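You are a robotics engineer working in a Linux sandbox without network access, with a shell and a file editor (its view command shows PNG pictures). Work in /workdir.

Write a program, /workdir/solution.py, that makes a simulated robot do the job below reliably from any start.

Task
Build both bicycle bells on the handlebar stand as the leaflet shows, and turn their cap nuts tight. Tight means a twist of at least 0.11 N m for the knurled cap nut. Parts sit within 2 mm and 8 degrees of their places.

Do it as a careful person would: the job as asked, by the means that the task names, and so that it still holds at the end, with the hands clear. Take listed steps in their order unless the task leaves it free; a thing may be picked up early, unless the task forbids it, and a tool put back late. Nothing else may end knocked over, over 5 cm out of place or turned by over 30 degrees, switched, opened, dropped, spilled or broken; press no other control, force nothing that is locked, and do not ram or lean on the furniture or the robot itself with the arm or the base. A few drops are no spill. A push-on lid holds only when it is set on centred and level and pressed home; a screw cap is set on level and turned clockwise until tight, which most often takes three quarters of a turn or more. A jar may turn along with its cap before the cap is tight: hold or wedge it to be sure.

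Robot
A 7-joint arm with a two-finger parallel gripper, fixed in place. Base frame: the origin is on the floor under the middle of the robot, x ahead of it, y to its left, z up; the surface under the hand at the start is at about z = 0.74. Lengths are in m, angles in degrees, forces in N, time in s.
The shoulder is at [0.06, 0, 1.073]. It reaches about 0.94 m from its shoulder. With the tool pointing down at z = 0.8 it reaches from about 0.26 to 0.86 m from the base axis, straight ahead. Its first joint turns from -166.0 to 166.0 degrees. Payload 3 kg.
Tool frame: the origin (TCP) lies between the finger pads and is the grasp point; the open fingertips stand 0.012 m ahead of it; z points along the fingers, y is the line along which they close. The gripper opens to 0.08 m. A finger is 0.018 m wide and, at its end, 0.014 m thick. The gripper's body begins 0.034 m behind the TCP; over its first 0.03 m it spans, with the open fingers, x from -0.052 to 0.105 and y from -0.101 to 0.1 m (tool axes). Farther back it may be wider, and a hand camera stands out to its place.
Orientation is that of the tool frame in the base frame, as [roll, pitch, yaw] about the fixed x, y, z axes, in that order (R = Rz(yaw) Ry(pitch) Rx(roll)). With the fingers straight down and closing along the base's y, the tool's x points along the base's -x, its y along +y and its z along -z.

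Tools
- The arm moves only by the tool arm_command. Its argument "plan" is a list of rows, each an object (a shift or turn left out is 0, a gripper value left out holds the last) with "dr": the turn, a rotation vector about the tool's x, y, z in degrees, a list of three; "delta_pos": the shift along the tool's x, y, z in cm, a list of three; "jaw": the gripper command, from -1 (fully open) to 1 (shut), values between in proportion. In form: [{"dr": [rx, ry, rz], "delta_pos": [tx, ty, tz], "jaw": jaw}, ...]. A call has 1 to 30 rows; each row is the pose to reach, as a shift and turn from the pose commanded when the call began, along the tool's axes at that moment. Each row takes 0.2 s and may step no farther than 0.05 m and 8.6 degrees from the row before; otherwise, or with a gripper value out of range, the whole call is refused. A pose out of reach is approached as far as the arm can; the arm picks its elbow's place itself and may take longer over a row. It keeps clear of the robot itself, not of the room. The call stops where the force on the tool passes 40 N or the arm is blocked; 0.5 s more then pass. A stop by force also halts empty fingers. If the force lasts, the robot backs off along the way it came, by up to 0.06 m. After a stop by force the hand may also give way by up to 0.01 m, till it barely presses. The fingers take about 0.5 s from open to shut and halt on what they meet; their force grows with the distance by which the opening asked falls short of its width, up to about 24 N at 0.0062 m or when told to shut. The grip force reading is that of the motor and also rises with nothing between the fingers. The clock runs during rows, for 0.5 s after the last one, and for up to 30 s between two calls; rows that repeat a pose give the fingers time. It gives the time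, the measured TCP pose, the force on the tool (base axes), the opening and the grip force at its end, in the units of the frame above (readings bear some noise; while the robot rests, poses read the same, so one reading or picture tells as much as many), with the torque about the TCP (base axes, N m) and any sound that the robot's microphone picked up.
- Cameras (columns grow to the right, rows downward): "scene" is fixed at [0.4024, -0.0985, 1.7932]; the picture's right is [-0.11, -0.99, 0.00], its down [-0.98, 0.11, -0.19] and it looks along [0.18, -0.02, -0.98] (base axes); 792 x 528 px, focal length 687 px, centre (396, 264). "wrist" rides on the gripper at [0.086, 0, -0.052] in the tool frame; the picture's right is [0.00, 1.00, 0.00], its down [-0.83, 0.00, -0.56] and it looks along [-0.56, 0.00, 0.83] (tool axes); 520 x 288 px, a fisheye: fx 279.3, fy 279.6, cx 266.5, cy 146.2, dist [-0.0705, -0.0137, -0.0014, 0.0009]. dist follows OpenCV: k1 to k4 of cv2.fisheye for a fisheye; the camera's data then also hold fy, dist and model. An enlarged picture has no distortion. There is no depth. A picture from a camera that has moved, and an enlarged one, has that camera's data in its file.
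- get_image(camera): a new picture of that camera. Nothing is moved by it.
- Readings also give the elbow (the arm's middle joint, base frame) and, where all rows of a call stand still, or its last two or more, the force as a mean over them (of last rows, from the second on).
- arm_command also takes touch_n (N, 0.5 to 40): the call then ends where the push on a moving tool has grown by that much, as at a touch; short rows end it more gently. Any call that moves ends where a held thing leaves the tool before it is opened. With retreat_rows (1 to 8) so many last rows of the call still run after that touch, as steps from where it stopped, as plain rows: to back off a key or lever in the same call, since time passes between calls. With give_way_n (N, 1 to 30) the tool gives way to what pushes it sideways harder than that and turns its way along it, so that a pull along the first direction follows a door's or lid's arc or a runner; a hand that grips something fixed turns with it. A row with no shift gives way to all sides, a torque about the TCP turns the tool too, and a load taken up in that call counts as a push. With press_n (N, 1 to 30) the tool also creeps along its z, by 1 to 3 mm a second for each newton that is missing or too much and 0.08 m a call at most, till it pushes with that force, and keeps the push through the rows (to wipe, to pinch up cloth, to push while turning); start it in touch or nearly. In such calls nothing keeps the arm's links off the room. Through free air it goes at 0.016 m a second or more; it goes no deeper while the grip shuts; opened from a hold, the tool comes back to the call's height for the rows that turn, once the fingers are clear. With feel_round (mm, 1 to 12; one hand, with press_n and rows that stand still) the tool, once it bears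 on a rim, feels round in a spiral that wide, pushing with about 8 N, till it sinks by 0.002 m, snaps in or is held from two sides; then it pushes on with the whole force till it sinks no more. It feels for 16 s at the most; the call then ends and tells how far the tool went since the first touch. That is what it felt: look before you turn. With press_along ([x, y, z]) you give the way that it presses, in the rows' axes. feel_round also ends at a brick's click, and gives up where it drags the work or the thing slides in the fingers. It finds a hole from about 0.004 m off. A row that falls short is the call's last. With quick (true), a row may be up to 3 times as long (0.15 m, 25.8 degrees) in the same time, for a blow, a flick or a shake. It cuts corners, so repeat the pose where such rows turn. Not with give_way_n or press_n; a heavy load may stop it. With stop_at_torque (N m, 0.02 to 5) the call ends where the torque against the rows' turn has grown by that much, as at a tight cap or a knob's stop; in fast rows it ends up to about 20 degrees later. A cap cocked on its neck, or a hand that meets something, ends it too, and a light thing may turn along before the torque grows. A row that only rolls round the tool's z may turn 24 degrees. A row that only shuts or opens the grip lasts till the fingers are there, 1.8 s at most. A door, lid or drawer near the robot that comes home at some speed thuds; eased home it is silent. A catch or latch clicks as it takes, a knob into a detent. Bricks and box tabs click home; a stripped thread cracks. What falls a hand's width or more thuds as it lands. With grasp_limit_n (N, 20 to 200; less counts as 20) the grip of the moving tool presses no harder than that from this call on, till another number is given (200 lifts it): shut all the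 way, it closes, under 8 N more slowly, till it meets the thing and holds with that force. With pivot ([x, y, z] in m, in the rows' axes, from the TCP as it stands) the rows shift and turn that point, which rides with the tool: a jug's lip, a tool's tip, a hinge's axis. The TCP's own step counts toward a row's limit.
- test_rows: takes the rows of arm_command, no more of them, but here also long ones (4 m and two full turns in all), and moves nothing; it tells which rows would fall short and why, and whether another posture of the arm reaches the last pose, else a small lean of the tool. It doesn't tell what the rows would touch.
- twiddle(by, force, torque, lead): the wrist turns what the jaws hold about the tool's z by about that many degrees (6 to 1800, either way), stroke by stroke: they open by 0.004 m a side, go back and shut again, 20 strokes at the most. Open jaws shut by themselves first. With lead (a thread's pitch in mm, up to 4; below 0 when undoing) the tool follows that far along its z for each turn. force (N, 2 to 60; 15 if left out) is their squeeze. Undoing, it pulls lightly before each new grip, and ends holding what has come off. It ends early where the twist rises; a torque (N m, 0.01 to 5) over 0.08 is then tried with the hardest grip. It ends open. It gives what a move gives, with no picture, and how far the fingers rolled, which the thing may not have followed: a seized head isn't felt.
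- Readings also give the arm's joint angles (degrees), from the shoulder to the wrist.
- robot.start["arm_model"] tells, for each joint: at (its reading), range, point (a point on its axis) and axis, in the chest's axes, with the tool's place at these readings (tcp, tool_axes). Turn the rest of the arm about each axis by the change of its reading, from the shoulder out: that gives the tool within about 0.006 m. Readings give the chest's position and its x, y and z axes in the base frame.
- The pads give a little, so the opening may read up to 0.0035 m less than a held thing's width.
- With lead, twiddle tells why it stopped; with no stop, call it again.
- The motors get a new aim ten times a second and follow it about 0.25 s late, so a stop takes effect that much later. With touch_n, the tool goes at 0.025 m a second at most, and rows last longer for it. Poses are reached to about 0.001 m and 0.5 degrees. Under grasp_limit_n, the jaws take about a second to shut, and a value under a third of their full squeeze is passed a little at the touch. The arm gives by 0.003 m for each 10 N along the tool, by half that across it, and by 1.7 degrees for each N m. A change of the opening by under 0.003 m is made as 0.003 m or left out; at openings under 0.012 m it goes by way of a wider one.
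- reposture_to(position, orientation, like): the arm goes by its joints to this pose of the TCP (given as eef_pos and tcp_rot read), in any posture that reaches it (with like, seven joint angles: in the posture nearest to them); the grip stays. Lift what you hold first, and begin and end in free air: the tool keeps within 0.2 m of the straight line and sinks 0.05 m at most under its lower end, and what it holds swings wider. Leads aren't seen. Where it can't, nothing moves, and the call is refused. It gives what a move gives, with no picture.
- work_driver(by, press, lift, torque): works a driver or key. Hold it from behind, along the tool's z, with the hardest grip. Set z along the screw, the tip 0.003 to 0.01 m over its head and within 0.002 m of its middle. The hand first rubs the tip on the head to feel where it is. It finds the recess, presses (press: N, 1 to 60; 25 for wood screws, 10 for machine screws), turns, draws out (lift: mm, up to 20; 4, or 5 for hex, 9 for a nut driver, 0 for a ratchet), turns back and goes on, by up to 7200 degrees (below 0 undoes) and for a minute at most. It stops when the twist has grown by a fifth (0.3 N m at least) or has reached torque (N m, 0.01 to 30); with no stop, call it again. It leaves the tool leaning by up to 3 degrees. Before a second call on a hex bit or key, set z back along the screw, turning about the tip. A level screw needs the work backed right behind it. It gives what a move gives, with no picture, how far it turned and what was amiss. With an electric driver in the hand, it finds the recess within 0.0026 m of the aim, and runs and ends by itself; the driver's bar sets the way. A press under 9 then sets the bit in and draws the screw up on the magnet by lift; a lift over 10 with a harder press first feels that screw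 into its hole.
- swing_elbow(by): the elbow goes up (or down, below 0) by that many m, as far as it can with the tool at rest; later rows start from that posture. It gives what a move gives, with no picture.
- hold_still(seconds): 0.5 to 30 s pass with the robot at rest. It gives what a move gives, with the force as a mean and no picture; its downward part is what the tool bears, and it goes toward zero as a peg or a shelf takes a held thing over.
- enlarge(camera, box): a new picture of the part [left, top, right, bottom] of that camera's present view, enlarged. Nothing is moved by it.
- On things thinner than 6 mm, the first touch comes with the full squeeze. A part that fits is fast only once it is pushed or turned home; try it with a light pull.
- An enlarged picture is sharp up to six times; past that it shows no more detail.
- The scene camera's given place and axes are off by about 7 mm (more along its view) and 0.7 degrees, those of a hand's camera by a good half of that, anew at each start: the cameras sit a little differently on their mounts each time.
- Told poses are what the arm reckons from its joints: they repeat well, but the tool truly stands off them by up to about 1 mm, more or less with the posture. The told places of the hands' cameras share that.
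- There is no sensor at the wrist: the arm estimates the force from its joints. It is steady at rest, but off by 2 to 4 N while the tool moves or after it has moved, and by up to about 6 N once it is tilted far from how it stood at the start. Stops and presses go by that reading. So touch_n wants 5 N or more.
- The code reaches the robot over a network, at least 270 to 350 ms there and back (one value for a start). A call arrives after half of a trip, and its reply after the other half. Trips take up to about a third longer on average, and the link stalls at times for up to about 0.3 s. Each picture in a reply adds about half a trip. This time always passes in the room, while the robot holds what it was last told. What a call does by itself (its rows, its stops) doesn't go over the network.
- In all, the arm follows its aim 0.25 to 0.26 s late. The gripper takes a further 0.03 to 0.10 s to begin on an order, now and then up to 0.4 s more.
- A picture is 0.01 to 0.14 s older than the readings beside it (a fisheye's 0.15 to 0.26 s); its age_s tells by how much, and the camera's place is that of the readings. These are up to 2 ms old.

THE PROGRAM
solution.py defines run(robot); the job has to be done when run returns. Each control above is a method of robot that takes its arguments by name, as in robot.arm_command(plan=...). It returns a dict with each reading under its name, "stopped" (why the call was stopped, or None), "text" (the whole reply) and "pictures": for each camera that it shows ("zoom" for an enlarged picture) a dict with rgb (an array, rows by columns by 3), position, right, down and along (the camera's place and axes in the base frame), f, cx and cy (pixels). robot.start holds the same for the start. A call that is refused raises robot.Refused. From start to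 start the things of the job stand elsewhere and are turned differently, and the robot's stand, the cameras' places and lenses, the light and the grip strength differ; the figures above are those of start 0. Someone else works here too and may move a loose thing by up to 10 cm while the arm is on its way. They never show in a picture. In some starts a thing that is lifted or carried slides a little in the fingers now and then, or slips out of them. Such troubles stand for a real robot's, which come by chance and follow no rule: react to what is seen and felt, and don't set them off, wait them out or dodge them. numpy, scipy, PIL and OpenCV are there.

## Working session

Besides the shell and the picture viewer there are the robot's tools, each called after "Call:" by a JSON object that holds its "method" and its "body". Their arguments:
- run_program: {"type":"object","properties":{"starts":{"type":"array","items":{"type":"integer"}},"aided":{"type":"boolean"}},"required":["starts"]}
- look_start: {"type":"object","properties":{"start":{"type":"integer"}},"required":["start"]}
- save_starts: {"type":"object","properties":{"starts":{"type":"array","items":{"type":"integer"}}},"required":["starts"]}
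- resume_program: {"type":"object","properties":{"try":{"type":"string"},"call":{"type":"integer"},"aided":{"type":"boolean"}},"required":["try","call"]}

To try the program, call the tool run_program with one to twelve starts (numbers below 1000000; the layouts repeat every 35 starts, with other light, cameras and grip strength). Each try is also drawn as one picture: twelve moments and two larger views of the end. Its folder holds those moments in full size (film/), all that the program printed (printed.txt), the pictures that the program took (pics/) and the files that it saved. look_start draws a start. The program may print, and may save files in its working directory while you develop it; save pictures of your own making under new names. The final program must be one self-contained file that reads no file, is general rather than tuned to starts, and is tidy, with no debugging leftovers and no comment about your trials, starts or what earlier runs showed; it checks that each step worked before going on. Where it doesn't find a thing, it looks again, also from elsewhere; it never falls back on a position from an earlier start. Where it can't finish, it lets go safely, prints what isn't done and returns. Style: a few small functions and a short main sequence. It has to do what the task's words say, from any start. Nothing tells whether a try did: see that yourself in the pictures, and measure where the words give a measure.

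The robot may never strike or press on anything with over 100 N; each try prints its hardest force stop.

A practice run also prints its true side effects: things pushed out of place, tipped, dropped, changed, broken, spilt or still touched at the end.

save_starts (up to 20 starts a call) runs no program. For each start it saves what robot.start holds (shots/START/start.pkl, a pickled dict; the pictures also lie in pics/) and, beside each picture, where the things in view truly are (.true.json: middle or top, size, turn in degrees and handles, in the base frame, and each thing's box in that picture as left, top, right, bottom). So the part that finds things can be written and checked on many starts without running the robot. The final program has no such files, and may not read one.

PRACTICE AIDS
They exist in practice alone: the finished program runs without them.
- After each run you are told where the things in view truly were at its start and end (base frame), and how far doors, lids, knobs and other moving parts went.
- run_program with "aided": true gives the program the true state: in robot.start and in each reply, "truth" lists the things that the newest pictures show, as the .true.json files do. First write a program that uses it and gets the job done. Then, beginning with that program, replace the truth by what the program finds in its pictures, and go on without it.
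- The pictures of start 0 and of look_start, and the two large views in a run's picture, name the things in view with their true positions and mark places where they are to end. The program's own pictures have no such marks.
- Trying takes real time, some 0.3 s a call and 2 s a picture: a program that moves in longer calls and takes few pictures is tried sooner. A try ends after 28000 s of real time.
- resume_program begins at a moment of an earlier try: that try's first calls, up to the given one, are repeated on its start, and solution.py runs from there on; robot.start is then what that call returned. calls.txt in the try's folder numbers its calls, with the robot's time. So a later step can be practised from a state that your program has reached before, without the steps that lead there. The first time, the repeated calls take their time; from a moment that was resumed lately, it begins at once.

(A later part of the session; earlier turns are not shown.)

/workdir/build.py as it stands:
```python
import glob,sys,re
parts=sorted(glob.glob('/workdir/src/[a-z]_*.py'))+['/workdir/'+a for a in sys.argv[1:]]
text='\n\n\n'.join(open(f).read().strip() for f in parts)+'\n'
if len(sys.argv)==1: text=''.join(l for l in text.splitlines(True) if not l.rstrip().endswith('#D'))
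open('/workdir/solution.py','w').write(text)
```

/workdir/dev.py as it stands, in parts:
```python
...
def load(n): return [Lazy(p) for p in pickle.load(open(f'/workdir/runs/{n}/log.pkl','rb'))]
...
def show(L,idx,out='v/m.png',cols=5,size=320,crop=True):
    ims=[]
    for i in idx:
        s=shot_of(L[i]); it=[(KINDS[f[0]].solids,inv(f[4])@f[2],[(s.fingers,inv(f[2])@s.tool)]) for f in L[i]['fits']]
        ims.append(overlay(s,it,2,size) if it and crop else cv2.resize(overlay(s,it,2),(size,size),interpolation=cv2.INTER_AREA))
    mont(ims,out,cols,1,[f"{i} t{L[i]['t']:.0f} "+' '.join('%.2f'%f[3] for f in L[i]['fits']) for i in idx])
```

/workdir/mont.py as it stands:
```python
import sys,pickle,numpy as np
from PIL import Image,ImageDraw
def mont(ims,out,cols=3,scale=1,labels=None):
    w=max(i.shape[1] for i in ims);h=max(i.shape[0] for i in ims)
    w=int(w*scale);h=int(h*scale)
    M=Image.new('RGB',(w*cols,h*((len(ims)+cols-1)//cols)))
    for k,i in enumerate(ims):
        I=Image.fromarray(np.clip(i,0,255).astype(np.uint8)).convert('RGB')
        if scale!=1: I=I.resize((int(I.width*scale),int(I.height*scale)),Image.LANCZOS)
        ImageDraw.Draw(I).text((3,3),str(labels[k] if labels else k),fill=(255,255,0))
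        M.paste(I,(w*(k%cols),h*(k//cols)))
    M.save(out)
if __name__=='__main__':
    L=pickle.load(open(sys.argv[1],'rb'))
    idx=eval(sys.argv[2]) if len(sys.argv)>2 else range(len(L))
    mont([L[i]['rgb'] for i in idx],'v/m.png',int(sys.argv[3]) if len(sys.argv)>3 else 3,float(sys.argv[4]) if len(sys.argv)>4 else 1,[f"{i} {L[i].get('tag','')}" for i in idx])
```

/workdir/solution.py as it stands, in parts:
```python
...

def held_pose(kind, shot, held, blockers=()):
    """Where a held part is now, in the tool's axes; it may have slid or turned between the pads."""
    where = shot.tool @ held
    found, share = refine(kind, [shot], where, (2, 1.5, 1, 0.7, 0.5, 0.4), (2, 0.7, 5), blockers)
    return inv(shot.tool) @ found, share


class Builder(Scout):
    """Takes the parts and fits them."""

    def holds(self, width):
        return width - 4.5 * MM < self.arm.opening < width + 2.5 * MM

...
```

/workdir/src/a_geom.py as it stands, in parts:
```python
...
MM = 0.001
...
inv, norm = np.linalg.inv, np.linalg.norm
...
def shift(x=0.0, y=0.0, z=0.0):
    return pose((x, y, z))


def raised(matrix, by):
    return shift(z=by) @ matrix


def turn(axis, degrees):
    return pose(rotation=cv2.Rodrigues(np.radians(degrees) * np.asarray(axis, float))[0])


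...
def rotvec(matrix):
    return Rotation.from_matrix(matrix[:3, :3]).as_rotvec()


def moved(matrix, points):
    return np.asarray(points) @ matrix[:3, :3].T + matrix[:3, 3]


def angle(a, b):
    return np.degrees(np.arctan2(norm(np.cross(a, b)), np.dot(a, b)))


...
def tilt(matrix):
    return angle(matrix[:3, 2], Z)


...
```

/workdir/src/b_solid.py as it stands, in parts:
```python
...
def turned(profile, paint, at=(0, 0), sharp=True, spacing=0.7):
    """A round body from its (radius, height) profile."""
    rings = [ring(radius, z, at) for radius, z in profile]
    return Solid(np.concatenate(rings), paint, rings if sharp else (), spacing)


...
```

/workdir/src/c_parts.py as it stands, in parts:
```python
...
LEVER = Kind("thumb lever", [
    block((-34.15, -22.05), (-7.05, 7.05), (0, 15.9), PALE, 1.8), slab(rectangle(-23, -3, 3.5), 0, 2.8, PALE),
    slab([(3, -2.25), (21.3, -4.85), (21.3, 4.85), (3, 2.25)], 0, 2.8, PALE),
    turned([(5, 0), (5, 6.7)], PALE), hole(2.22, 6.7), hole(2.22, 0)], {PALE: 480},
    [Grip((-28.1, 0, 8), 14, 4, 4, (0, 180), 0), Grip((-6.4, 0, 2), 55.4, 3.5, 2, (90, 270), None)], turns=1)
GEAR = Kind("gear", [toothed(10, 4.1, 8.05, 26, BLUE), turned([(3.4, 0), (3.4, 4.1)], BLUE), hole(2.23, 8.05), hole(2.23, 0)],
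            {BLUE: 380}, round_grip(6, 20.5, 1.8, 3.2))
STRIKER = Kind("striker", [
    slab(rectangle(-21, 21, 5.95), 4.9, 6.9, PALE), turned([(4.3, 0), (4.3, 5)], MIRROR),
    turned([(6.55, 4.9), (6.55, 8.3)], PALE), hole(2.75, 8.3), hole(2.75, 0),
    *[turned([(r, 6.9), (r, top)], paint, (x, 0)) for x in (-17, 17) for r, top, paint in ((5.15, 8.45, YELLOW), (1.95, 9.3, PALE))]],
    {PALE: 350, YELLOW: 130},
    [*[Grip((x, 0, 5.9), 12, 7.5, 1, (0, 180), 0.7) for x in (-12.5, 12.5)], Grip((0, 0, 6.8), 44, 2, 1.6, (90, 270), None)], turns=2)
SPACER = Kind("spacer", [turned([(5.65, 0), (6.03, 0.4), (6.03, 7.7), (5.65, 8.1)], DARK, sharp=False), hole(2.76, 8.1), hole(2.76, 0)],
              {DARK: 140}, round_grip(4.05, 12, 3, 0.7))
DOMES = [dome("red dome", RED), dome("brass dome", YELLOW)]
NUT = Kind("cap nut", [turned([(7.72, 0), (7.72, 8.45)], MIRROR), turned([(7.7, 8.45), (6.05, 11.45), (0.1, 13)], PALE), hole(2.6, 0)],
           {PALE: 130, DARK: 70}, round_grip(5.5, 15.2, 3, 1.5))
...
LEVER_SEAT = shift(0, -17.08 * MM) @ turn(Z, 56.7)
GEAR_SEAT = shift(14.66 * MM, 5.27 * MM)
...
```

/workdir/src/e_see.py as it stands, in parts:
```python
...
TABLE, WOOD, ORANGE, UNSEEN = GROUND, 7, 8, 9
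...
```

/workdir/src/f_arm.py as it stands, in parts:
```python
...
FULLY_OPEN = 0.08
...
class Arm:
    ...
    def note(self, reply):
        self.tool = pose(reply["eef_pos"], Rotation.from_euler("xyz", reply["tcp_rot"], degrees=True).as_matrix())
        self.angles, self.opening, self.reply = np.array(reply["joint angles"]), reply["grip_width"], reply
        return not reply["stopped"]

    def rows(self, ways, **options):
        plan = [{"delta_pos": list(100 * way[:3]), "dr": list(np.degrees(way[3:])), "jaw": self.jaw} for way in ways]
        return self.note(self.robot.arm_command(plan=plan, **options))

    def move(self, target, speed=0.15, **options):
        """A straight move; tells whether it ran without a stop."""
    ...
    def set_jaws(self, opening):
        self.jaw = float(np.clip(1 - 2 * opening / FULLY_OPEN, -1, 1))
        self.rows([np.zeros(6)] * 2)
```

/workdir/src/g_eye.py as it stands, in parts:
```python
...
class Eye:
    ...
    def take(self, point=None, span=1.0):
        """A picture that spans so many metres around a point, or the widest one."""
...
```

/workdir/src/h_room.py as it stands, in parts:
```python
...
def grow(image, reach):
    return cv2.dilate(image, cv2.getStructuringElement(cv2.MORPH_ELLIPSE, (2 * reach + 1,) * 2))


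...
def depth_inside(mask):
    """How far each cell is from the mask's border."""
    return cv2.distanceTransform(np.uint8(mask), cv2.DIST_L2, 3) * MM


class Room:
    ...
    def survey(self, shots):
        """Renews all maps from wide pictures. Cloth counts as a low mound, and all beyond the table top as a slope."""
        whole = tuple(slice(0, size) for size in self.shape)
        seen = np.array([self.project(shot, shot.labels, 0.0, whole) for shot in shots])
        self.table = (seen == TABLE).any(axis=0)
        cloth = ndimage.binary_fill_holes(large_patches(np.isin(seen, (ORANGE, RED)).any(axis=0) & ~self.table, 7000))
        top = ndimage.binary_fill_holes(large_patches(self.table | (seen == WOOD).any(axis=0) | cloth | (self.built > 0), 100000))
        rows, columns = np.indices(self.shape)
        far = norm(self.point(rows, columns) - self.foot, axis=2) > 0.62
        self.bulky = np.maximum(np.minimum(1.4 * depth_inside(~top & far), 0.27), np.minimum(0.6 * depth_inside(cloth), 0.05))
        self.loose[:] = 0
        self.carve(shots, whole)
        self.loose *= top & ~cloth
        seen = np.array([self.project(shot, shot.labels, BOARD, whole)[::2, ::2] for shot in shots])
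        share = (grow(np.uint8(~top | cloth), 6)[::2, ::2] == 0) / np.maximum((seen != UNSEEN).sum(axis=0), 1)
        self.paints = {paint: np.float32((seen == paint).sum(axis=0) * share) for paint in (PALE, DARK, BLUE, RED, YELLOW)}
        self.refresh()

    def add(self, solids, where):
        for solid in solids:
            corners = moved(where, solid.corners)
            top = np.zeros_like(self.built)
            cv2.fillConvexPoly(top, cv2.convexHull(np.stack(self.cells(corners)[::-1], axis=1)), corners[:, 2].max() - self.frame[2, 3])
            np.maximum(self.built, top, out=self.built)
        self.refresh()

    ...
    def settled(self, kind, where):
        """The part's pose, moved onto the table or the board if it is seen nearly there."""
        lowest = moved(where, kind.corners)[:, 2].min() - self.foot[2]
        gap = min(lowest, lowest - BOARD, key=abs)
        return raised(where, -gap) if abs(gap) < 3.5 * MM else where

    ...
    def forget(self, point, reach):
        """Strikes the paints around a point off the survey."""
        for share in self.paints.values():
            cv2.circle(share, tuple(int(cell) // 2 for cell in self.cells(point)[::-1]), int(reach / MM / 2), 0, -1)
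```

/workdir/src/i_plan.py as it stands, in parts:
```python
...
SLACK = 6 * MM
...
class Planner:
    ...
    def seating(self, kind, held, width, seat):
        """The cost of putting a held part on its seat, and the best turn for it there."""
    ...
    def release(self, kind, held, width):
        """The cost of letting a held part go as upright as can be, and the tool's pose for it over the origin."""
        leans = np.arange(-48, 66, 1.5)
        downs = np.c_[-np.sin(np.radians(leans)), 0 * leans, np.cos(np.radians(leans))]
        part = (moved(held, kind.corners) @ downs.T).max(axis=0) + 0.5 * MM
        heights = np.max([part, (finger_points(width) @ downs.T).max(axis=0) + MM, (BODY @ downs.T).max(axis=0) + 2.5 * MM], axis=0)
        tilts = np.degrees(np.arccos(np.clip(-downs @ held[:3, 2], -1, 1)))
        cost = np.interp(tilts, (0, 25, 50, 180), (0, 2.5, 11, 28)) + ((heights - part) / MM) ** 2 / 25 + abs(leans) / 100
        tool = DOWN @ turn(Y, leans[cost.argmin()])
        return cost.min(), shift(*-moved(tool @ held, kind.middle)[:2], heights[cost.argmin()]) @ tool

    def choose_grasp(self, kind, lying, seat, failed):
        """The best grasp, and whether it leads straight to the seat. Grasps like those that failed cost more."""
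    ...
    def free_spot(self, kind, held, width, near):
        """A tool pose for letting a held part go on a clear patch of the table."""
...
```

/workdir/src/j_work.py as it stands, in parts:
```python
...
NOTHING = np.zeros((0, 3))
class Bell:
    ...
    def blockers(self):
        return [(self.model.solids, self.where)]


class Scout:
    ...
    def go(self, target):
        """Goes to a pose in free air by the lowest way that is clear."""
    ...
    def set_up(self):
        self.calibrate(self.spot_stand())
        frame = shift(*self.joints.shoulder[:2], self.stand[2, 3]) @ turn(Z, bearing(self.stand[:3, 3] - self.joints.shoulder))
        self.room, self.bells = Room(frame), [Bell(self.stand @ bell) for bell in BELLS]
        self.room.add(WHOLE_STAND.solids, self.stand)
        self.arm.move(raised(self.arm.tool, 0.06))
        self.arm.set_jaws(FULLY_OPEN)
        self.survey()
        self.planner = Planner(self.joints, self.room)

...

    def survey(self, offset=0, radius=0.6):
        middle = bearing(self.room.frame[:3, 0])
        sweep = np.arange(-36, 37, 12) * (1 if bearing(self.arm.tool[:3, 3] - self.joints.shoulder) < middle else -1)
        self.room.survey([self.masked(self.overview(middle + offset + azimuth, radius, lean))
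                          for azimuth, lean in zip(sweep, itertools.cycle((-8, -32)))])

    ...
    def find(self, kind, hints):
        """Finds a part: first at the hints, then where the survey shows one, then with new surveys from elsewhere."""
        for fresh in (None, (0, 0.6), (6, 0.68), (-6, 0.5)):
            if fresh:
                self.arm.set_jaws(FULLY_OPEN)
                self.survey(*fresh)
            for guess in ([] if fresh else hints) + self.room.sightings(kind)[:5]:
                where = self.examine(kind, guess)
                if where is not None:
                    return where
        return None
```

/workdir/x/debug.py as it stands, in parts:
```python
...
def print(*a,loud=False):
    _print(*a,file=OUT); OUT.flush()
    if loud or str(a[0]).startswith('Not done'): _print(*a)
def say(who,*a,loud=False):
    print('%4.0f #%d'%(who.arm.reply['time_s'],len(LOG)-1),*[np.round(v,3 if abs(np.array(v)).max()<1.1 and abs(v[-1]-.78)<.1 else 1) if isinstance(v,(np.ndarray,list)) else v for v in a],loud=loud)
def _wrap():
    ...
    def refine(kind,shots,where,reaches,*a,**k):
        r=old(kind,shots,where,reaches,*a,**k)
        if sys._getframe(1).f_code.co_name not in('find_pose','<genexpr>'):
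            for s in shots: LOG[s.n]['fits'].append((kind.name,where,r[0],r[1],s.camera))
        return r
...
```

Call:
{"method": "run_program", "body": {"starts": [12]}}

```text
start 12: the program ran to its end; ended at 840 s after 451 calls; force stops 1, the hardest at 40 N; side effects: none; picture: runs/011_start12/film.png
truly, at the start (base frame, m): bell stand middle [0.525, 0.366, 0.791], turned 31.0 degrees; thumb lever middle [0.272, 0.602, 0.758], turned 91.0 degrees; bell gear middle [0.261, 0.471, 0.744], turned 143.0 degrees; bell striker middle [0.301, 0.44, 0.745], turned -99.0 degrees; bell spacer middle [0.295, 0.501, 0.744], turned 66.0 degrees; red bell dome middle [0.761, 0.288, 0.761], turned 21.0 degrees; thumb lever middle [0.352, 0.649, 0.758], turned 45.0 degrees; bell gear middle [0.485, 0.538, 0.744], turned 95.0 degrees; bell striker middle [0.419, 0.565, 0.755], turned 72.0 degrees; bell spacer middle [0.361, 0.59, 0.754], turned 44.0 degrees; brass bell dome middle [0.651, 0.231, 0.761], turned 166.0 degrees; knurled cap nut middle [0.74, 0.127, 0.756], turned 27.0 degrees; knurled cap nut middle [0.81, 0.189, 0.756], turned 109.0 degrees
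truly, at the end (base frame, m): bell stand middle [0.525, 0.366, 0.791], turned 31.0 degrees; thumb lever middle [0.487, 0.317, 0.816], turned 86.0 degrees; bell gear middle [0.488, 0.35, 0.812], turned -12.0 degrees; bell striker middle [0.478, 0.338, 0.817], turned 32.0 degrees; red bell dome middle [0.761, 0.288, 0.761], turned 21.0 degrees; thumb lever middle [0.581, 0.374, 0.816], turned 88.0 degrees; bell gear middle [0.582, 0.407, 0.812], turned 172.0 degrees; bell striker middle [0.141, 0.572, 0.745], turned -1.0 degrees; brass bell dome middle [0.651, 0.231, 0.761], turned 166.0 degrees; knurled cap nut middle [0.74, 0.127, 0.756], turned 27.0 degrees; knurled cap nut middle [0.81, 0.189, 0.756], turned 109.0 degrees; bell works board middle [0.369, 0.581, 0.748], turned -45.0 degrees; orange t-shirt middle [0.325, 0.848, 0.772], its own corners (two of the hem, then the upper outer ends) [[0.255, 0.897, 0.742], [0.323, 0.856, 0.741], [0.29, 0.744, 0.741], [0.337, 0.94, 0.741]], the middle of its top edge [0.369, 0.764, 0.742], 21% lying open
Not done: striker of the right bell, spacer of the left bell, spacer of the right bell, red dome of the left bell, brass dome of the right bell, cap nut of the left bell, cap nut of the right bell
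end t=840 cpu 82 shots 128
```

```bash
cd /workdir && cut -c1-170 runs/011_start12/trace.txt | head -120
```

```text
stand [0.95, 0.9, 0.95, 0.9]
calibration [0.29, 0.21]
  67 #18 examine thumb lever [0.273 0.593 0.75 ] share 0.68 agree 0.90 tilt 1 [0.273 0.602 0.757]
  67 #18  grasp cost 1.3 own 0.8 True w 14 lean 8 pitch 8 [-0.  0.  7.]
  76 #19  pre-grasp share 0.80 agree 0.87 [-0.1  0.4 -0.2]
  80 #19  down miss [-0.   0.3  0.1] F [-0.8  0.3  0.5]
  82 #19  gripped 13.3 F [-0.8  0.   0.6]
  84 #20  in hand share 0.67 [ 0.  -0.1  0. ] [ 0.2  0.1 -0.3]
  97 #21  in hand share 0.69 [-0.1  0.   0.1] [0.1 0.2 0.2]
  97 #22  bell share 0.73 [-0.   0.3  0. ]
 101 #22  insert cost 0.5 miss [0.2 0.3 8.4] F [0.8 0.7 0.4] stopped in row 4: the force on the tool changed by as much as was asked; the commanded pose now lies on the r
 104 #23  bell share 0.74 [ 0.  -0.2  0.1]
 104 #23  seated share 0.79 [0.2 0.  0.1] [ 0.1 -0.3 -2.1]
 120 #25 examine thumb lever [0.302 0.44  0.75 ] share 0.10 agree -0.51 tilt 75 [0.285 0.444 0.816]
 131 #27 examine thumb lever [0.345 0.644 0.75 ] share 0.73 agree 0.82 tilt 0 [0.352 0.649 0.757]
 131 #27  grasp cost 0.9 own 0.2 True w 14 lean 12 pitch 12 [ 0. -0.  7.]
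 139 #28  pre-grasp share 0.81 agree 0.95 [ 0.2 -0.3  0. ]
 144 #28  down miss [ 0.1 -0.4  0.6] F [ 0.2  0.6 -0.7]
 145 #28  gripped 13.3 F [1.3 0.6 2.1]
 148 #29  in hand share 0.63 [ 0.4 -0.2  0.1] [ 0.1  0.3 -0.4]
  STOP t=152 the held thing left the tool; the commanded pose is now the measured one
  NOTE t=152 heard: thud
 162 #29  set down [0.156 0.573 0.749] miss [-0.4  0.6  0.5] tilt 1
 171 #31 examine thumb lever [0.156 0.573 0.749] share 0.02 agree -0.69 tilt 33 [0.123 0.56  0.811]
 186 #33 examine thumb lever [0.302 0.44  0.75 ] share 0.10 agree -0.47 tilt 92 [0.283 0.445 0.817]
 197 #35 examine thumb lever [0.421 0.569 0.75 ] share 0.30 agree 0.04 tilt 93 [0.416 0.56  0.751]
 212 #37 examine thumb lever [0.815 0.189 0.75 ] share 0.06 agree -0.09 tilt 73 [0.817 0.167 0.755]
 244 #46 examine thumb lever [0.395 0.674 0.75 ] share 0.66 agree 0.93 tilt 12 [0.406 0.677 0.753]
 244 #46  grasp cost 0.9 own 0.2 True w 14 lean 5 pitch 12 [-0.  0.  7.]
 253 #47  pre-grasp share 0.81 agree 0.93 [ 0.1  0.2 -0.2]
 258 #47  down miss [-0.2  0.6  0.2] F [ 0.6  0.8 -0.4]
 259 #47  gripped 13.3 F [ 0.1  1.4 -0.5]
 261 #48  in hand share 0.42 [1.3 0.1 1. ] [ 2.2 -4.2  0.8]
 272 #49  in hand share 0.70 [1.2 0.  0.2] [ 0.1  4.5 -0.1]
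 272 #50  bell share 0.76 [0.1 0.4 0.2]
 278 #50  insert cost 1.0 miss [ 0.2 -0.4 -1. ] F [0.2 0.1 0.4] stopped in row 9: the force on the tool changed by as much as was asked; the commanded pose now lies on th
 281 #51  bell share 0.76 [-0.  -0.3  0.3]
 281 #51  seated share 0.81 [ 0.2 -0.2  0.3] [ 0.1 -0.4  0.1]
 296 #53 examine gear [0.261 0.472 0.75 ] share 0.56 agree 0.81 tilt 1 [0.262 0.471 0.743]
 296 #53  grasp cost 0.8 own 0.7 True w 20 lean 1 pitch 0 [ 0.  0. 10.]
 308 #54  pre-grasp share 0.62 agree 0.82 [-0.4 -0.   0.2]
 312 #54  down miss [-0.   0.1 -0.3] F [0.9 1.3 0.3]
 314 #54  gripped 18.0 F [ 0.3  0.1 -0.6]
 316 #55  in hand share 0.60 [ 0.1 -0.  -0.1] [-0.3 -0.1  0.5]
 324 #56  in hand share 0.49 [ 0. -0. -0.] [ 0.1  0.  -0. ]
 324 #57  bell share 0.70 [-0.2 -0.2 -0.1]
 329 #57  insert cost 0.1 miss [0.6 0.4 0.4] F [-0.1 -0.1  1.9] stopped in row 8: the force on the tool changed by as much as was asked; the commanded pose now lies on th
 333 #58  bell share 0.65 [0.3 0.  0.3]
 333 #58  seated share 0.46 [0.3 0.1 0.2] [-0.  -0.  -0.1]
 346 #60 examine gear [0.483 0.536 0.75 ] share 0.53 agree 0.80 tilt 1 [0.485 0.538 0.743]
 346 #60  grasp cost 1.0 own 0.9 True w 20 lean 1 pitch 0 [ 5.5  0.  10. ]
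 355 #61  pre-grasp share 0.58 agree 0.78 [-0.2  0.  -0.4]
 360 #61  down miss [ 0.3  0.2 -0.3] F [-0.2 -1.   1.5]
 361 #61  gripped 18.7 F [ 0.6 -1.2  0.8]
 363 #62  in hand share 0.58 [ 0.  -0.1  0. ] [-0.1 -0.   0. ]
 371 #63  in hand share 0.49 [-0. -0.  0.] [-0.  -0.  -0.1]
 371 #64  bell share 0.68 [ 0.1 -0.2 -0.5]
 376 #64  insert cost 0.1 miss [0.  0.1 0.1] F [0.8 0.4 1.2] stopped in row 9: the force on the tool changed by as much as was asked; the commanded pose now lies on the r
 379 #65  bell share 0.70 [-0.3 -0.1  0. ]
 379 #65  seated share 0.52 [0.4 0.  0.2] [-0.2  0.   3.4]
 388 #67 examine striker [0.421 0.569 0.75 ] share 0.58 agree 0.70 tilt 0 [0.42  0.565 0.755]
 388 #67  grasp cost 2.5 own 0.8 True w 12 lean 12 pitch 12 [ 0.  0. 10.]
 396 #68  pre-grasp share 0.75 agree 0.29 [-0.5 -0.1 -0.4]
 400 #68  down miss [0.6 1.3 3.3] F [-0.1 -0.7  5.2]
 414 #70 examine striker [0.42  0.565 0.755] share 0.70 agree 0.74 tilt 0 [0.42  0.565 0.755]
 414 #70  grasp cost 3.6 own 1.6 True w 12 lean 16 pitch 16 [ 0. -0. 10.]
 422 #71  pre-grasp share 0.79 agree 0.68 [0.1 0.2 0.1]
 426 #71  down miss [ 0.5  0.1 -0.2] F [ 0.3  0.1 -1. ]
 428 #71  gripped 11.2 F [ 0.3  0.1 -1. ]
 430 #72  in hand share 0.71 [-0.   0.  -0.2] [-0.3  0.1 -0.2]
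  STOP t=432 stopped in row 3: the held thing left the tool; the commanded pose is now the measured one
 440 #72  set down [0.157 0.573 0.745] miss [0.5 0.2 0.3] tilt 0
 450 #74 examine striker [0.157 0.573 0.745] share 0.06 agree -0.68 tilt 75 [0.137 0.556 0.803]
 462 #76 examine striker [0.378 0.388 0.75 ] share 0.67 agree 0.75 tilt 0 [0.379 0.39  0.744]
 462 #76  grasp cost 4.5 own 2.2 True w 12 lean 20 pitch 20 [-0. -0. 11.]
 476 #77  pre-grasp share 0.73 agree 0.62 [-0.7 -0.4  0.2]
 480 #77  down miss [-0.4 -0.   0.3] F [-0.3  0.4 -0.3]
 482 #77  gripped 10.8 F [-0.2  0.5 -0.3]
 484 #78  in hand share 0.69 [-0.1 -0.  -0.5] [-0.4  0.  -0.6]
 495 #79  in hand share 0.67 [ 0.1 -0.1 -0.1] [ 0.3  0.  -0. ]
 495 #80  bell share 0.59 [ 0.  -0.3  0.1]
 502 #80  insert cost 2.4 miss [0.254 0.571 0.724] F [ 1.3  1.1 -0.8] stopped in row 20: the force on the tool changed by as much as was asked; the commanded pose now lie
 506 #81  bell share 0.60 [0.2 0.4 0.2]
 506 #81  seated share 0.73 [0.2 0.3 0.9] [ 0.5 -0.   0.2]
 521 #83 examine striker [0.815 0.189 0.75 ] share 0.12 agree -0.10 tilt 36 [0.81  0.189 0.756]
 535 #85 examine striker [0.744 0.126 0.75 ] share 0.11 agree -0.07 tilt 35 [0.741 0.127 0.755]
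  STOP t=541 the force on the tool passed its limit at 40 N (the readings are from after the stop); the commanded pose is now the measured one
 570 #95 examine striker [0.403 0.563 0.75 ] share 0.65 agree 0.82 tilt 180 [0.403 0.563 0.753]
 570 #95  grasp cost 27.6 own 0.4 False w 12 lean 0 pitch 180 [-0. -0. 10.]
 577 #96  pre-grasp share 0.72 agree 0.89 [ 0.6 -0.1  0.1]
 582 #96  down miss [-0.4  0.   0.6] F [-0.6  2.1  0.3]
 583 #96  gripped 10.8 F [-0.8  1.4  1.9]
 585 #97  in hand share 0.63 [-0.  -0.1  0. ] [-0.8 -0.2  0.2]
 597 #97  set down [0.157 0.572 0.762] miss [ 0.5 -0.1  0.4] tilt 115
 609 #99 examine striker [0.157 0.572 0.762] share 0.59 agree 0.90 tilt 176 [0.141 0.573 0.743]
 618 #101 examine striker [0.141 0.573 0.743] share 0.65 agree 0.84 tilt 180 [0.141 0.572 0.743]
 618 #101  grasp cost 27.6 own 0.4 False w 12 lean 0 pitch 180 [ 0. -0. 10.]
 625 #102  pre-grasp share 0.71 agree 0.89 [ 0.  -0.2  0.3]
 629 #102  down miss [ 0.065 -0.315  0.77 ] F [ 1.9 -0.4  1.5]
 630 #102  gripped 10.8 F [2.3 0.2 2.1]
 633 #103  in hand share 0.59 [-0.1  0.1 -0.2] [ 0.1  0.1 -0.3]
 643 #103  set down [0.157 0.572 0.762] miss [ 0.3 -0.1 -0.2] tilt 115
 655 #105 examine striker [0.157 0.572 0.762] share 0.63 agree 0.88 tilt 180 [0.141 0.572 0.743]
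 664 #107 examine striker [0.141 0.572 0.743] share 0.64 agree 0.87 tilt 180 [0.142 0.572 0.743]
 664 #107  grasp cost 27.6 own 0.4 False w 12 lean 0 pitch 180 [ 0.  0. 10.]
 671 #108  pre-grasp share 0.71 agree 0.88 [-0.1  0.   0.2]
 675 #108  down miss [-0.   0.4  0.9] F [-1.1 -2.1  1.8]
 676 #108  gripped 10.8 F [-1.2 -0.1  1.8]
 679 #109  in hand share 0.61 [ 0.  -0.2 -0.2] [-0.1  0.2  0.4]
 688 #109  set down [0.156 0.573 0.762] miss [-0.4  0.3  0.2] tilt 115
 701 #111 examine striker [0.156 0.573 0.762] share 0.62 agree 0.89 tilt 179 [0.141 0.573 0.743]
 710 #113 examine striker [0.141 0.573 0.743] share 0.66 agree 0.85 tilt 180 [0.141 0.573 0.743]
 710 #113  grasp cost 27.6 own 0.4 False w 12 lean 0 pitch 180 [ 0.  0. 10.]
 716 #114  pre-grasp share 0.69 agree 0.88 [-0.1 -0.1  0.1]
 721 #114  down miss [-0.111 -0.005  0.808] F [2.3 0.1 2.4]
 722 #114  gripped 10.8 F [ 0.4 -1.6  2.7]
 724 #115  in hand share 0.59 [0.  0.1 0.2] [ 0.3 -0.3 -0.6]
 734 #115  set down [0.156 0.573 0.762] miss [-0.2  0.2 -0.1] tilt 116
 746 #117 examine striker [0.156 0.573 0.762] share 0.62 agree 0.85 tilt 180 [0.14  0.572 0.744]
 756 #119 examine striker [0.14  0.572 0.744] share 0.58 agree 0.87 tilt 178 [0.14  0.572 0.744]
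```

```bash
cd /workdir && grep -n -E "\b5(3[0-9]|4[0-9])\.[0-9]" runs/011_start12/calls.txt | cut -c1-330 | head -14; grep -E " 101\.| 100\." runs/011_start12/calls.txt | cut -c1-500; export OMP_NUM_THREADS=1; python -c "
from dev import *
L=load('011_start12'); show(L,[21,22,23,48,56,57,68,72,79,81],cols=5,size=360,crop=False)"
```

```text
284:284 533.1 s reposture_to
285:285 534.6 s arm_command
286:286 534.9 s enlarge
287:287 538.8 s reposture_to
288:288 539.1 s enlarge
289:289 540.9 s reposture_to
290:290 542.5 s arm_command
291:291 545.2 s reposture_to
292:292 545.5 s enlarge
293:293 547.7 s reposture_to
294:294 548.1 s enlarge
58 101.3 s arm_command
```

View /workdir/v/m.png

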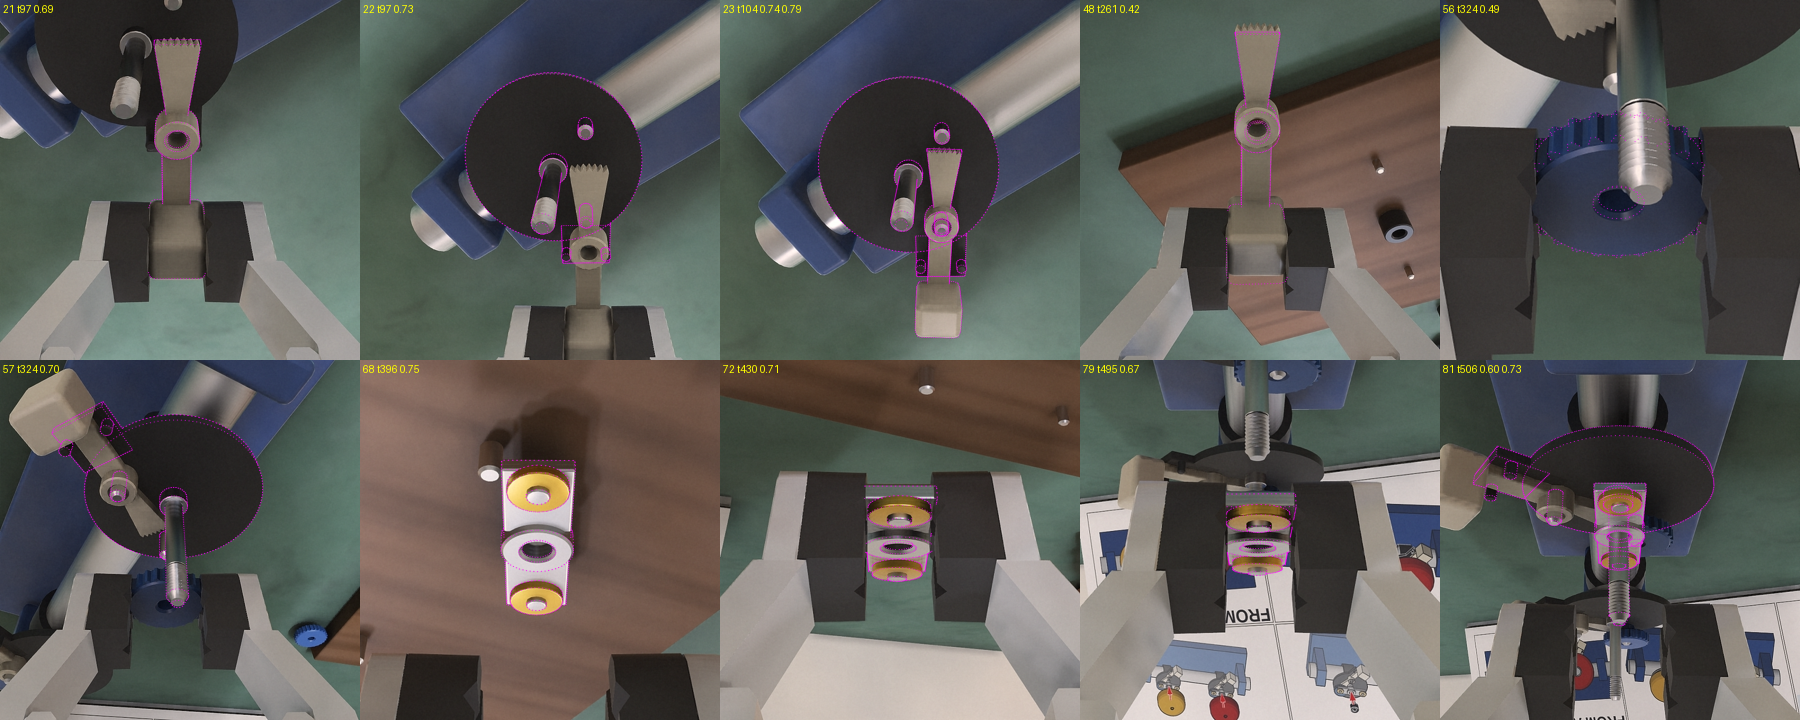

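```bash
cd /workdir && python -c "
from dev import *
L=load('011_start12')
for i in (84,85,86,87): print(i,L[i]['t'],L[i]['tcp'][0],L[i]['q'])"; sed -n 289,291p runs/011_start12/calls.txt; ls runs/011_start12; du -sh runs/011_start12; df -h . | tail -1
```

```text
84 528.1 [0.756 0.131 0.81 ] [10.6 47.4  0.1 86.9 -0.2 46.1  0.2]
85 534.6 [0.739 0.137 0.809] [ 10.3  44.9   1.3  91.7  -1.4  43.4 -87.8]
86 538.8 [ 0.93  -0.024  0.823] [ -1.1  70.3  -0.8  53.4  -0.1  26.2 -60.4]
87 545.2 [0.66  0.023 1.09 ] [ 2.8 13.2 -0.7 96.9  0.3 77.9 -0.3]
289 540.9 s reposture_to
290 542.5 s arm_command
291 545.2 s reposture_to
calls.txt
extra.pkl
film
film.png
log.pkl
pics
printed.txt
solution.py
trace.txt
87M	runs/011_start12
/dev/vda        252G  2.2G   80G   3% /
```

```bash
cd /workdir && export OMP_NUM_THREADS=1; python t_room.py 011_start12 && python -c "
from dev import *
L=load('011_start12'); a=cv2.imread('v/m.png'); b=np.vstack([cv2.resize(L[i]['rgb'][...,::-1],(a.shape[0]//2,)*2) for i in (86,15)]); cv2.imwrite('v/m.png',np.hstack([a,b]))"
```

```text
[10, 11, 12, 13, 14, 15, 16]
```

View /workdir/v/m.png

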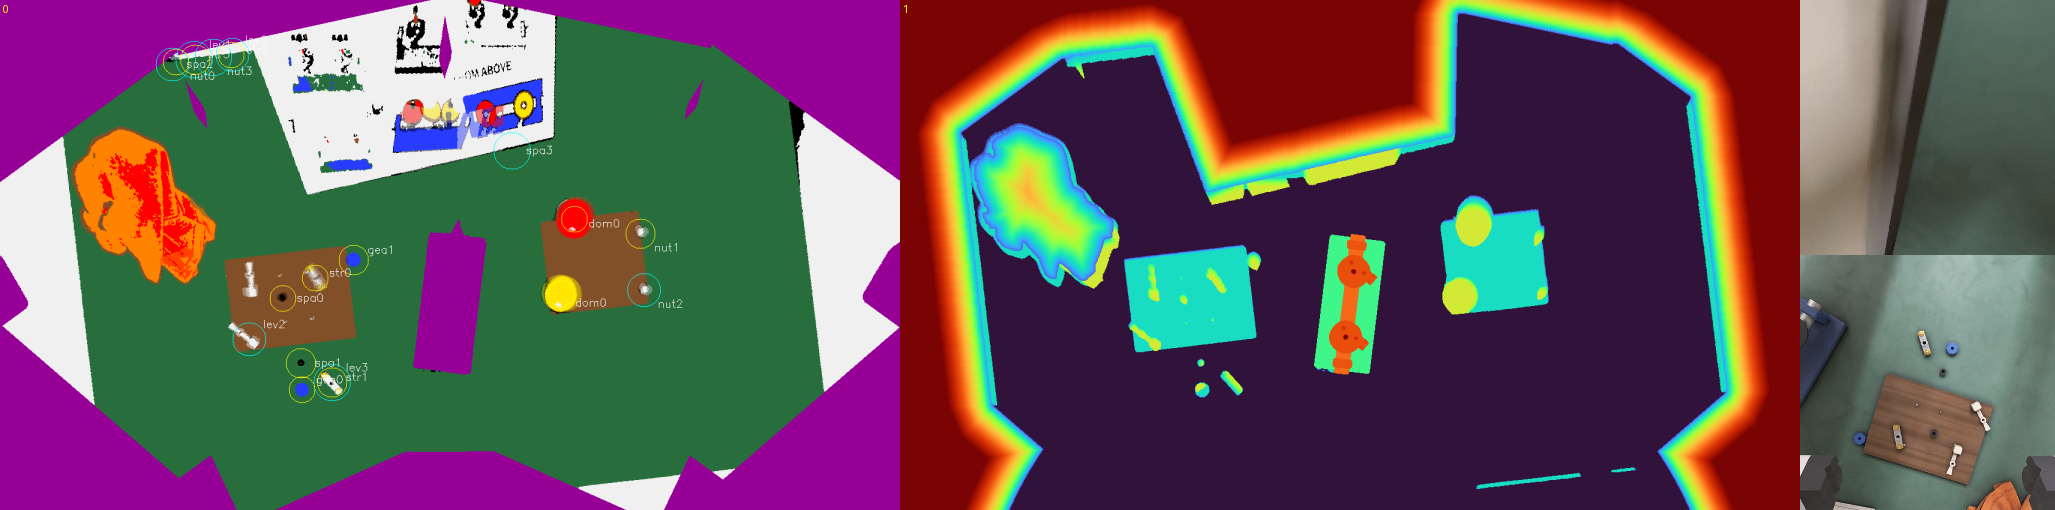

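```bash
cd /workdir && python - <<'E'
s=open('src/h_room.py').read()
s=s.replace("np.minimum(1.4 * depth_inside(~top & far), 0.27)","np.minimum(3 * depth_inside(~top & far), 0.6)")
s=s.replace("share = (grow(np.uint8(~top | cloth), 6)[::2, ::2] == 0) / np.maximum((seen != UNSEEN).sum(axis=0), 1)",
"inner = (depth_inside(top) > 0.025) & (depth_inside(~cloth) > 0.006)\n        share = inner[::2, ::2] / np.maximum((seen != UNSEEN).sum(axis=0), 1)")
open('src/h_room.py','w').write(s)
s=open('src/i_plan.py').read()
s=s.replace("(0, 25, 50, 180), (0, 2.5, 11, 28)","(0, 25, 50, 94, 108, 180), (0, 2.5, 11, 14, 30, 45)")
open('src/i_plan.py','w').write(s)
s=open('src/e_see.py').read()
s+='''

def held_pose(kind, shot, held, blockers=()):
    """Where a held part is now, in the tool's axes, and the share of its edges seen; it may have slid or turned."""
    middle, results = shift(*moved(held, kind.middle)), []
    for x, z, pitch in ((0, 0, 0), (2.5, 2.5, 0), (-2.5, -2.5, 0), (3, -2, 0), (-3, 2, 0), (0, 5, 0), (0, 0, 14), (0, 0, -14)):
        start = shot.tool @ shift(x * MM, 0, z * MM) @ middle @ turn(Y, pitch) @ inv(middle) @ held
        where, share = refine(kind, [shot], start, (2.5, 2, 1.5, 1, 0.7, 0.5), (3, 2, 6), blockers)
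        results.append((share - 0.04 * any((x, z, pitch)), where))
    where, share = refine(kind, [shot], max(results, key=lambda result: result[0])[1], (0.7, 0.5, 0.4, 0.3), (2, 1.5, 5), blockers)
    return inv(shot.tool) @ where, share
'''
open('src/e_see.py','w').write(s)
E
cat > src/k_job.py <<'E'
# ---------------------------------------------------------------- building

# Each part's place over its bell's plate, and the height of the top of the pin that it goes on.
POST = 35.6 * MM
SEATS = {LEVER: (LEVER_SEAT, 9.2 * MM), GEAR: (GEAR_SEAT, 8.7 * MM), STRIKER: (shift(z=4.7 * MM), POST),
         SPACER: (shift(z=13 * MM), POST), **{dome: (shift(z=5 * MM), POST) for dome in DOMES}, NUT: (shift(z=28 * MM), POST)}
TOUCH = 6
TIGHT = 0.16


class Builder(Scout):
    """Takes the parts and fits them. While it holds one, held is its pose in the tool's axes."""

    kind = held = width = None

    def holds(self):
        return self.width - 4.5 * MM < self.arm.opening < self.width + 2.5 * MM and self.arm.jaw == 1

    def let_go(self, slack=SLACK):
        """Opens the fingers and draws them up."""
        self.arm.set_jaws(self.width + slack)
        self.load = NOTHING
        self.arm.move(raised(self.arm.tool, 0.03), 0.05)

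    def look_in_hand(self, blockers=()):
        shot = self.eye.take(moved(self.arm.tool @ self.held, self.kind.middle), self.kind.size + 0.025)
        before = self.held  #D
        self.held, share = held_pose(self.kind, shot, self.held, blockers)
        say(self, " in hand share %.2f" % share, (moved(self.held, self.kind.middle) - moved(before, self.kind.middle)) / MM, np.degrees(rotvec(self.held @ inv(before))))  #D
        self.load = moved(self.held, self.kind.corners[::3])

    def look_at_bell(self, bell, blockers=()):
        """Brings a bell's pose up to date from where the hand is now, and returns the picture."""
        shot = self.eye.take(moved(bell.where, 0.012 * Z), 0.09)
        where, share = refine(bell.model, [shot], bell.where, (2, 1.5, 1, 0.7, 0.5), (2, 0.5, 0.3), blockers)
        say(self, " bell share %.2f" % share, (where - bell.where)[:3, 3] / MM)  #D
        bell.where = where
        return shot

    def pick(self, kind, lying, grasp):
        """Takes a part and lifts it."""
        self.kind, self.width = kind, grasp.grip.width * MM
        way_up = Z - grasp.tool[:3, 1] * grasp.tool[2, 1]
        self.arm.set_jaws(self.width + SLACK)
        if not self.go(shift(*0.035 * way_up) @ lying @ inv(grasp.held)):
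            return False
        shot = self.eye.take(moved(lying, kind.middle), kind.size + 0.02)
        before = lying  #D
        lying, share = refine(kind, [shot], lying, (2, 1.5, 1, 0.7, 0.5), (2, 0.5, 1))
        say(self, " pre-grasp share %.2f" % share, (lying - before)[:3, 3] / MM)  #D
        if share < 0.25:
            return False
        tool = lying @ inv(grasp.held)
        self.arm.move(shift(*0.018 * way_up) @ tool, 0.06)
        self.arm.move(tool, 0.015, touch_n=TOUCH)
        say(self, " down miss", (self.arm.tool - tool)[:3, 3] / MM, "F", self.arm.reply["wrist_force"])  #D
        if norm((self.arm.tool - tool)[:3, 3]) < 3 * MM:
            self.arm.set_jaws(0)
            held = inv(self.arm.tool) @ lying
            self.held = shift(y=-moved(held, np.array(grasp.grip.centre) * MM)[1]) @ held
            say(self, " gripped %.1f" % (self.arm.opening / MM), "F", self.arm.reply["wrist_force"])  #D
        if not (self.holds() and self.arm.move(raised(self.arm.tool, 0.04), 0.04) and self.holds()):
            self.let_go()
            return False
        self.room.forget(moved(lying, kind.middle), kind.size / 2)
        self.look_in_hand()
        return True

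    def set_down(self):
        """Lets the held part go, as upright as can be, on a free patch of the table."""
        tool = self.planner.free_spot(self.kind, self.held, self.width, self.arm.tool[:3, 3])
        if self.go(raised(tool, 0.035)) and self.arm.move(raised(tool, 0.008), 0.06):
            self.arm.move(tool, 0.01, touch_n=TOUCH)
        say(self, " set down miss", (self.arm.tool - tool)[:3, 3] / MM, "tilt %.0f" % tilt(self.arm.tool @ self.held))  #D

    def insert(self, bell):
        """Sets the held part on its pin and pushes it home."""
        seat, pin_top = SEATS[self.kind]
        hover = pin_top - seat[2, 3]
        for _ in range(3):
            cost, goal = self.planner.seating(self.kind, self.held, self.width, bell.where @ seat)
            if cost > 12 or not self.go(raised(goal, hover + 0.008) @ inv(self.held)) or not self.holds():
                return False
            goal = inv(bell.where) @ goal
            self.look_in_hand(bell.blockers())
            self.look_at_bell(bell, [(self.kind.solids, self.arm.tool @ self.held)])
            tool = bell.where @ goal @ inv(self.held)
            if norm(rotvec(inv(tool) @ self.arm.tool)) < 0.06 and norm((tool - self.arm.tool)[:2, 3]) < 2 * MM:
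                break
        self.arm.move(raised(tool, hover + 0.002), 0.03)
        self.arm.move(raised(tool, -8 * MM), 0.01, touch_n=TOUCH)
        say(self, " insert cost %.1f miss" % cost, (self.arm.tool - tool)[:3, 3] / MM, "F", self.arm.reply["wrist_force"], self.arm.reply["stopped"])  #D
        if self.holds() and (self.arm.tool - tool)[2, 3] > 1.2 * MM:
            self.arm.rows([np.zeros(6)] * 3, press_n=9, feel_round=3, press_along=list(-self.arm.tool[2, :3]))
            say(self, " felt miss", (self.arm.tool - tool)[:3, 3] / MM, "F", self.arm.reply["wrist_force"], self.arm.reply["stopped"], self.arm.reply["text"][-300:])  #D
        return True

    def tighten(self):
        for _ in range(4):
            self.arm.note(self.arm.robot.twiddle(by=900, force=15, torque=TIGHT, lead=0.8))
            print(self.arm.reply["text"], [k for k in self.arm.reply])  #D
            if self.arm.reply["stopped"]:
                break

    def seated(self, kind, bell):
        """Whether the part is seen on its seat; if so, it becomes a part of the bell."""
        seat = inv(bell.where) @ self.arm.tool @ self.held  #D
        shot = self.look_at_bell(bell, [(kind.solids, bell.where @ SEATS[kind][0])])
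        seat = bell.where @ SEATS[kind][0]
        where, share = refine(kind, [shot], seat, (4, 3, 2, 1.5, 1, 0.7, 0.5), (3, 3, 5), bell.blockers())
        say(self, " seated share %.2f" % share, (inv(seat) @ where)[:3, 3] / MM, np.degrees(rotvec(inv(seat) @ where)))  #D
        bell.add(kind, where)
        self.room.add(kind.solids, where)
        return True

    def mount(self, kind, bell):
        """Gets one part onto a bell, with as many tries as that takes."""
        hints, failed = [], []
        for _ in range(8):
            lying = self.find(kind, hints)
            if lying is None:
                return False
            cost, grasp, direct = self.planner.choose_grasp(kind, self.room.settled(kind, lying), bell.where @ SEATS[kind][0], failed)
            if grasp is None:
                return False
            say(self, " grasp cost %.1f own %.1f" % (cost, grasp.cost), direct, "w %.0f lean %.0f pitch %.0f" % (grasp.grip.width, 180 - tilt(grasp.tool), angle(grasp.held[:3, 2], -Z)), moved(grasp.held, np.array(grasp.grip.centre) * MM) / MM)  #D
            if not self.pick(kind, lying, grasp):
                hints = [moved(lying, kind.middle)]
                failed.append(grasp.tool)
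                continue
            if direct and self.insert(bell):
                if kind is NUT:
                    self.tighten()
                self.let_go()
                if self.seated(kind, bell):
                    return True
                continue
            if self.holds():
                self.set_down()
            hints, failed, lost = [moved(self.arm.tool @ self.held, kind.middle)], [], not self.holds()
            self.let_go(2 * SLACK)
            if lost:
                hints = []
                self.survey()
        return False
E
python - <<'E'
s=open('/workdir/src/j_work.py').read()
s=s.replace('''            if fresh:
                self.arm.set_jaws(FULLY_OPEN)
''','''            if fresh:
''').replace('''        self.arm.set_jaws(FULLY_OPEN)
        self.survey()''','''        self.survey()''').replace('''radius=0.6):
        middle''','''radius=0.6):
        self.arm.set_jaws(FULLY_OPEN)
        middle''')
open('/workdir/src/j_work.py','w').write(s)
s=open('/workdir/x/debug.py').read()
s=s.replace("not in('find_pose','<genexpr>')","not in('find_pose','<genexpr>','held_pose') or reaches[0]==.7")
s=s.replace("abs(np.array(v)).max()<1.1 and abs(v[-1]-.78)<.1","'examine' in a[0]")
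open('/workdir/x/debug.py','w').write(s)
E
python build.py x/debug.py
```

```text
(no output)
```

Call:
{"method": "run_program", "body": {"starts": [13,19]}}

```text
start 13: the program ran to its end; ended at 1290 s after 521 calls; force stops 0; side effects: none; picture: runs/012_start13/film.png
truly, at the start (base frame, m): bell stand middle [0.541, 0.348, 0.791], turned -122.0 degrees; thumb lever middle [0.506, 0.506, 0.758], turned -114.0 degrees; bell gear middle [0.369, 0.512, 0.754], turned -66.0 degrees; bell striker middle [0.37, 0.412, 0.745], turned 85.0 degrees; bell spacer middle [0.278, 0.474, 0.744], turned -21.0 degrees; red bell dome middle [0.762, 0.291, 0.757], turned -118.0 degrees; thumb lever middle [0.402, 0.609, 0.758], turned 49.0 degrees; bell gear middle [0.439, 0.431, 0.754], turned -24.0 degrees; bell striker middle [0.461, 0.605, 0.755], turned 124.0 degrees; bell spacer middle [0.312, 0.607, 0.744], turned 97.0 degrees; brass bell dome middle [0.712, 0.182, 0.761], turned 135.0 degrees; knurled cap nut middle [0.793, 0.088, 0.746], turned -150.0 degrees; knurled cap nut middle [0.822, 0.14, 0.756], turned 147.0 degrees
truly, at the end (base frame, m): bell stand middle [0.541, 0.348, 0.791], turned -122.0 degrees; thumb lever middle [0.495, 0.316, 0.816], turned -66.0 degrees; red bell dome middle [0.57, 0.394, 0.825], turned -62.0 degrees; thumb lever middle [0.553, 0.41, 0.816], turned -66.0 degrees; brass bell dome middle [0.512, 0.302, 0.825], turned -152.0 degrees; knurled cap nut middle [0.57, 0.395, 0.842], turned 66.0 degrees; knurled cap nut middle [0.512, 0.302, 0.842], turned 177.0 degrees; bell works board middle [0.423, 0.541, 0.748], turned -41.0 degrees; dome board middle [0.763, 0.184, 0.745], turned -45.0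 degrees; bell leaflet middle [0.697, 0.64, 0.873], turned -35.0 degrees
end t=1290 cpu 103 shots 150

start 19: the program ran to its end; ended at 1101 s after 416 calls; force stops 0; side effects: none; picture: runs/012_start19/film.png
truly, at the start (base frame, m): bell stand middle [0.47, 0.409, 0.791], turned -40.0 degrees; thumb lever middle [0.359, 0.609, 0.758], turned -46.0 degrees; bell gear middle [0.219, 0.551, 0.744], turned -170.0 degrees; bell striker middle [0.293, 0.468, 0.745], turned 46.0 degrees; bell spacer middle [0.336, 0.563, 0.754], turned 111.0 degrees; red bell dome middle [0.671, 0.36, 0.758], turned 141.0 degrees; thumb lever middle [0.345, 0.705, 0.758], turned 107.0 degrees; bell gear middle [0.245, 0.679, 0.744], turned -50.0 degrees; bell striker middle [0.41, 0.653, 0.745], turned 125.0 degrees; bell spacer middle [0.383, 0.546, 0.754], turned -86.0 degrees; brass bell dome middle [0.583, 0.27, 0.757], turned 149.0 degrees; knurled cap nut middle [0.752, 0.202, 0.756], turned 144.0 degrees; knurled cap nut middle [0.716, 0.25, 0.756], turned 158.0 degrees; bell works board middle [0.332, 0.607, 0.748], turned -48.0 degrees; dome board middle [0.693, 0.255, 0.745], turned -45.0 degrees; bell leaflet middle [0.729, 0.621, 0.873], turned -47.0 degrees
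truly, at the end (base frame, m): bell stand middle [0.469, 0.408, 0.791], turned -40.0 degrees; thumb lever middle [0.495, 0.358, 0.816], turned 16.0 degrees; red bell dome middle [0.427, 0.444, 0.825], turned 111.0 degrees; thumb lever middle [0.41, 0.428, 0.816], turned 20.0 degrees; brass bell dome middle [0.512, 0.373, 0.825], turned 63.0 degrees; knurled cap nut middle [0.512, 0.373, 0.842], turned -139.0 degrees; knurled cap nut middle [0.427, 0.444, 0.842], turned -47.0 degrees; dome board middle [0.693, 0.255, 0.745], turned -45.0 degrees; bell leaflet middle [0.729, 0.621, 0.873], turned -47.0 degrees; bell works board middle [0.333, 0.608, 0.748], turned -48.0 degrees
end t=1101 cpu 75 shots 113
```

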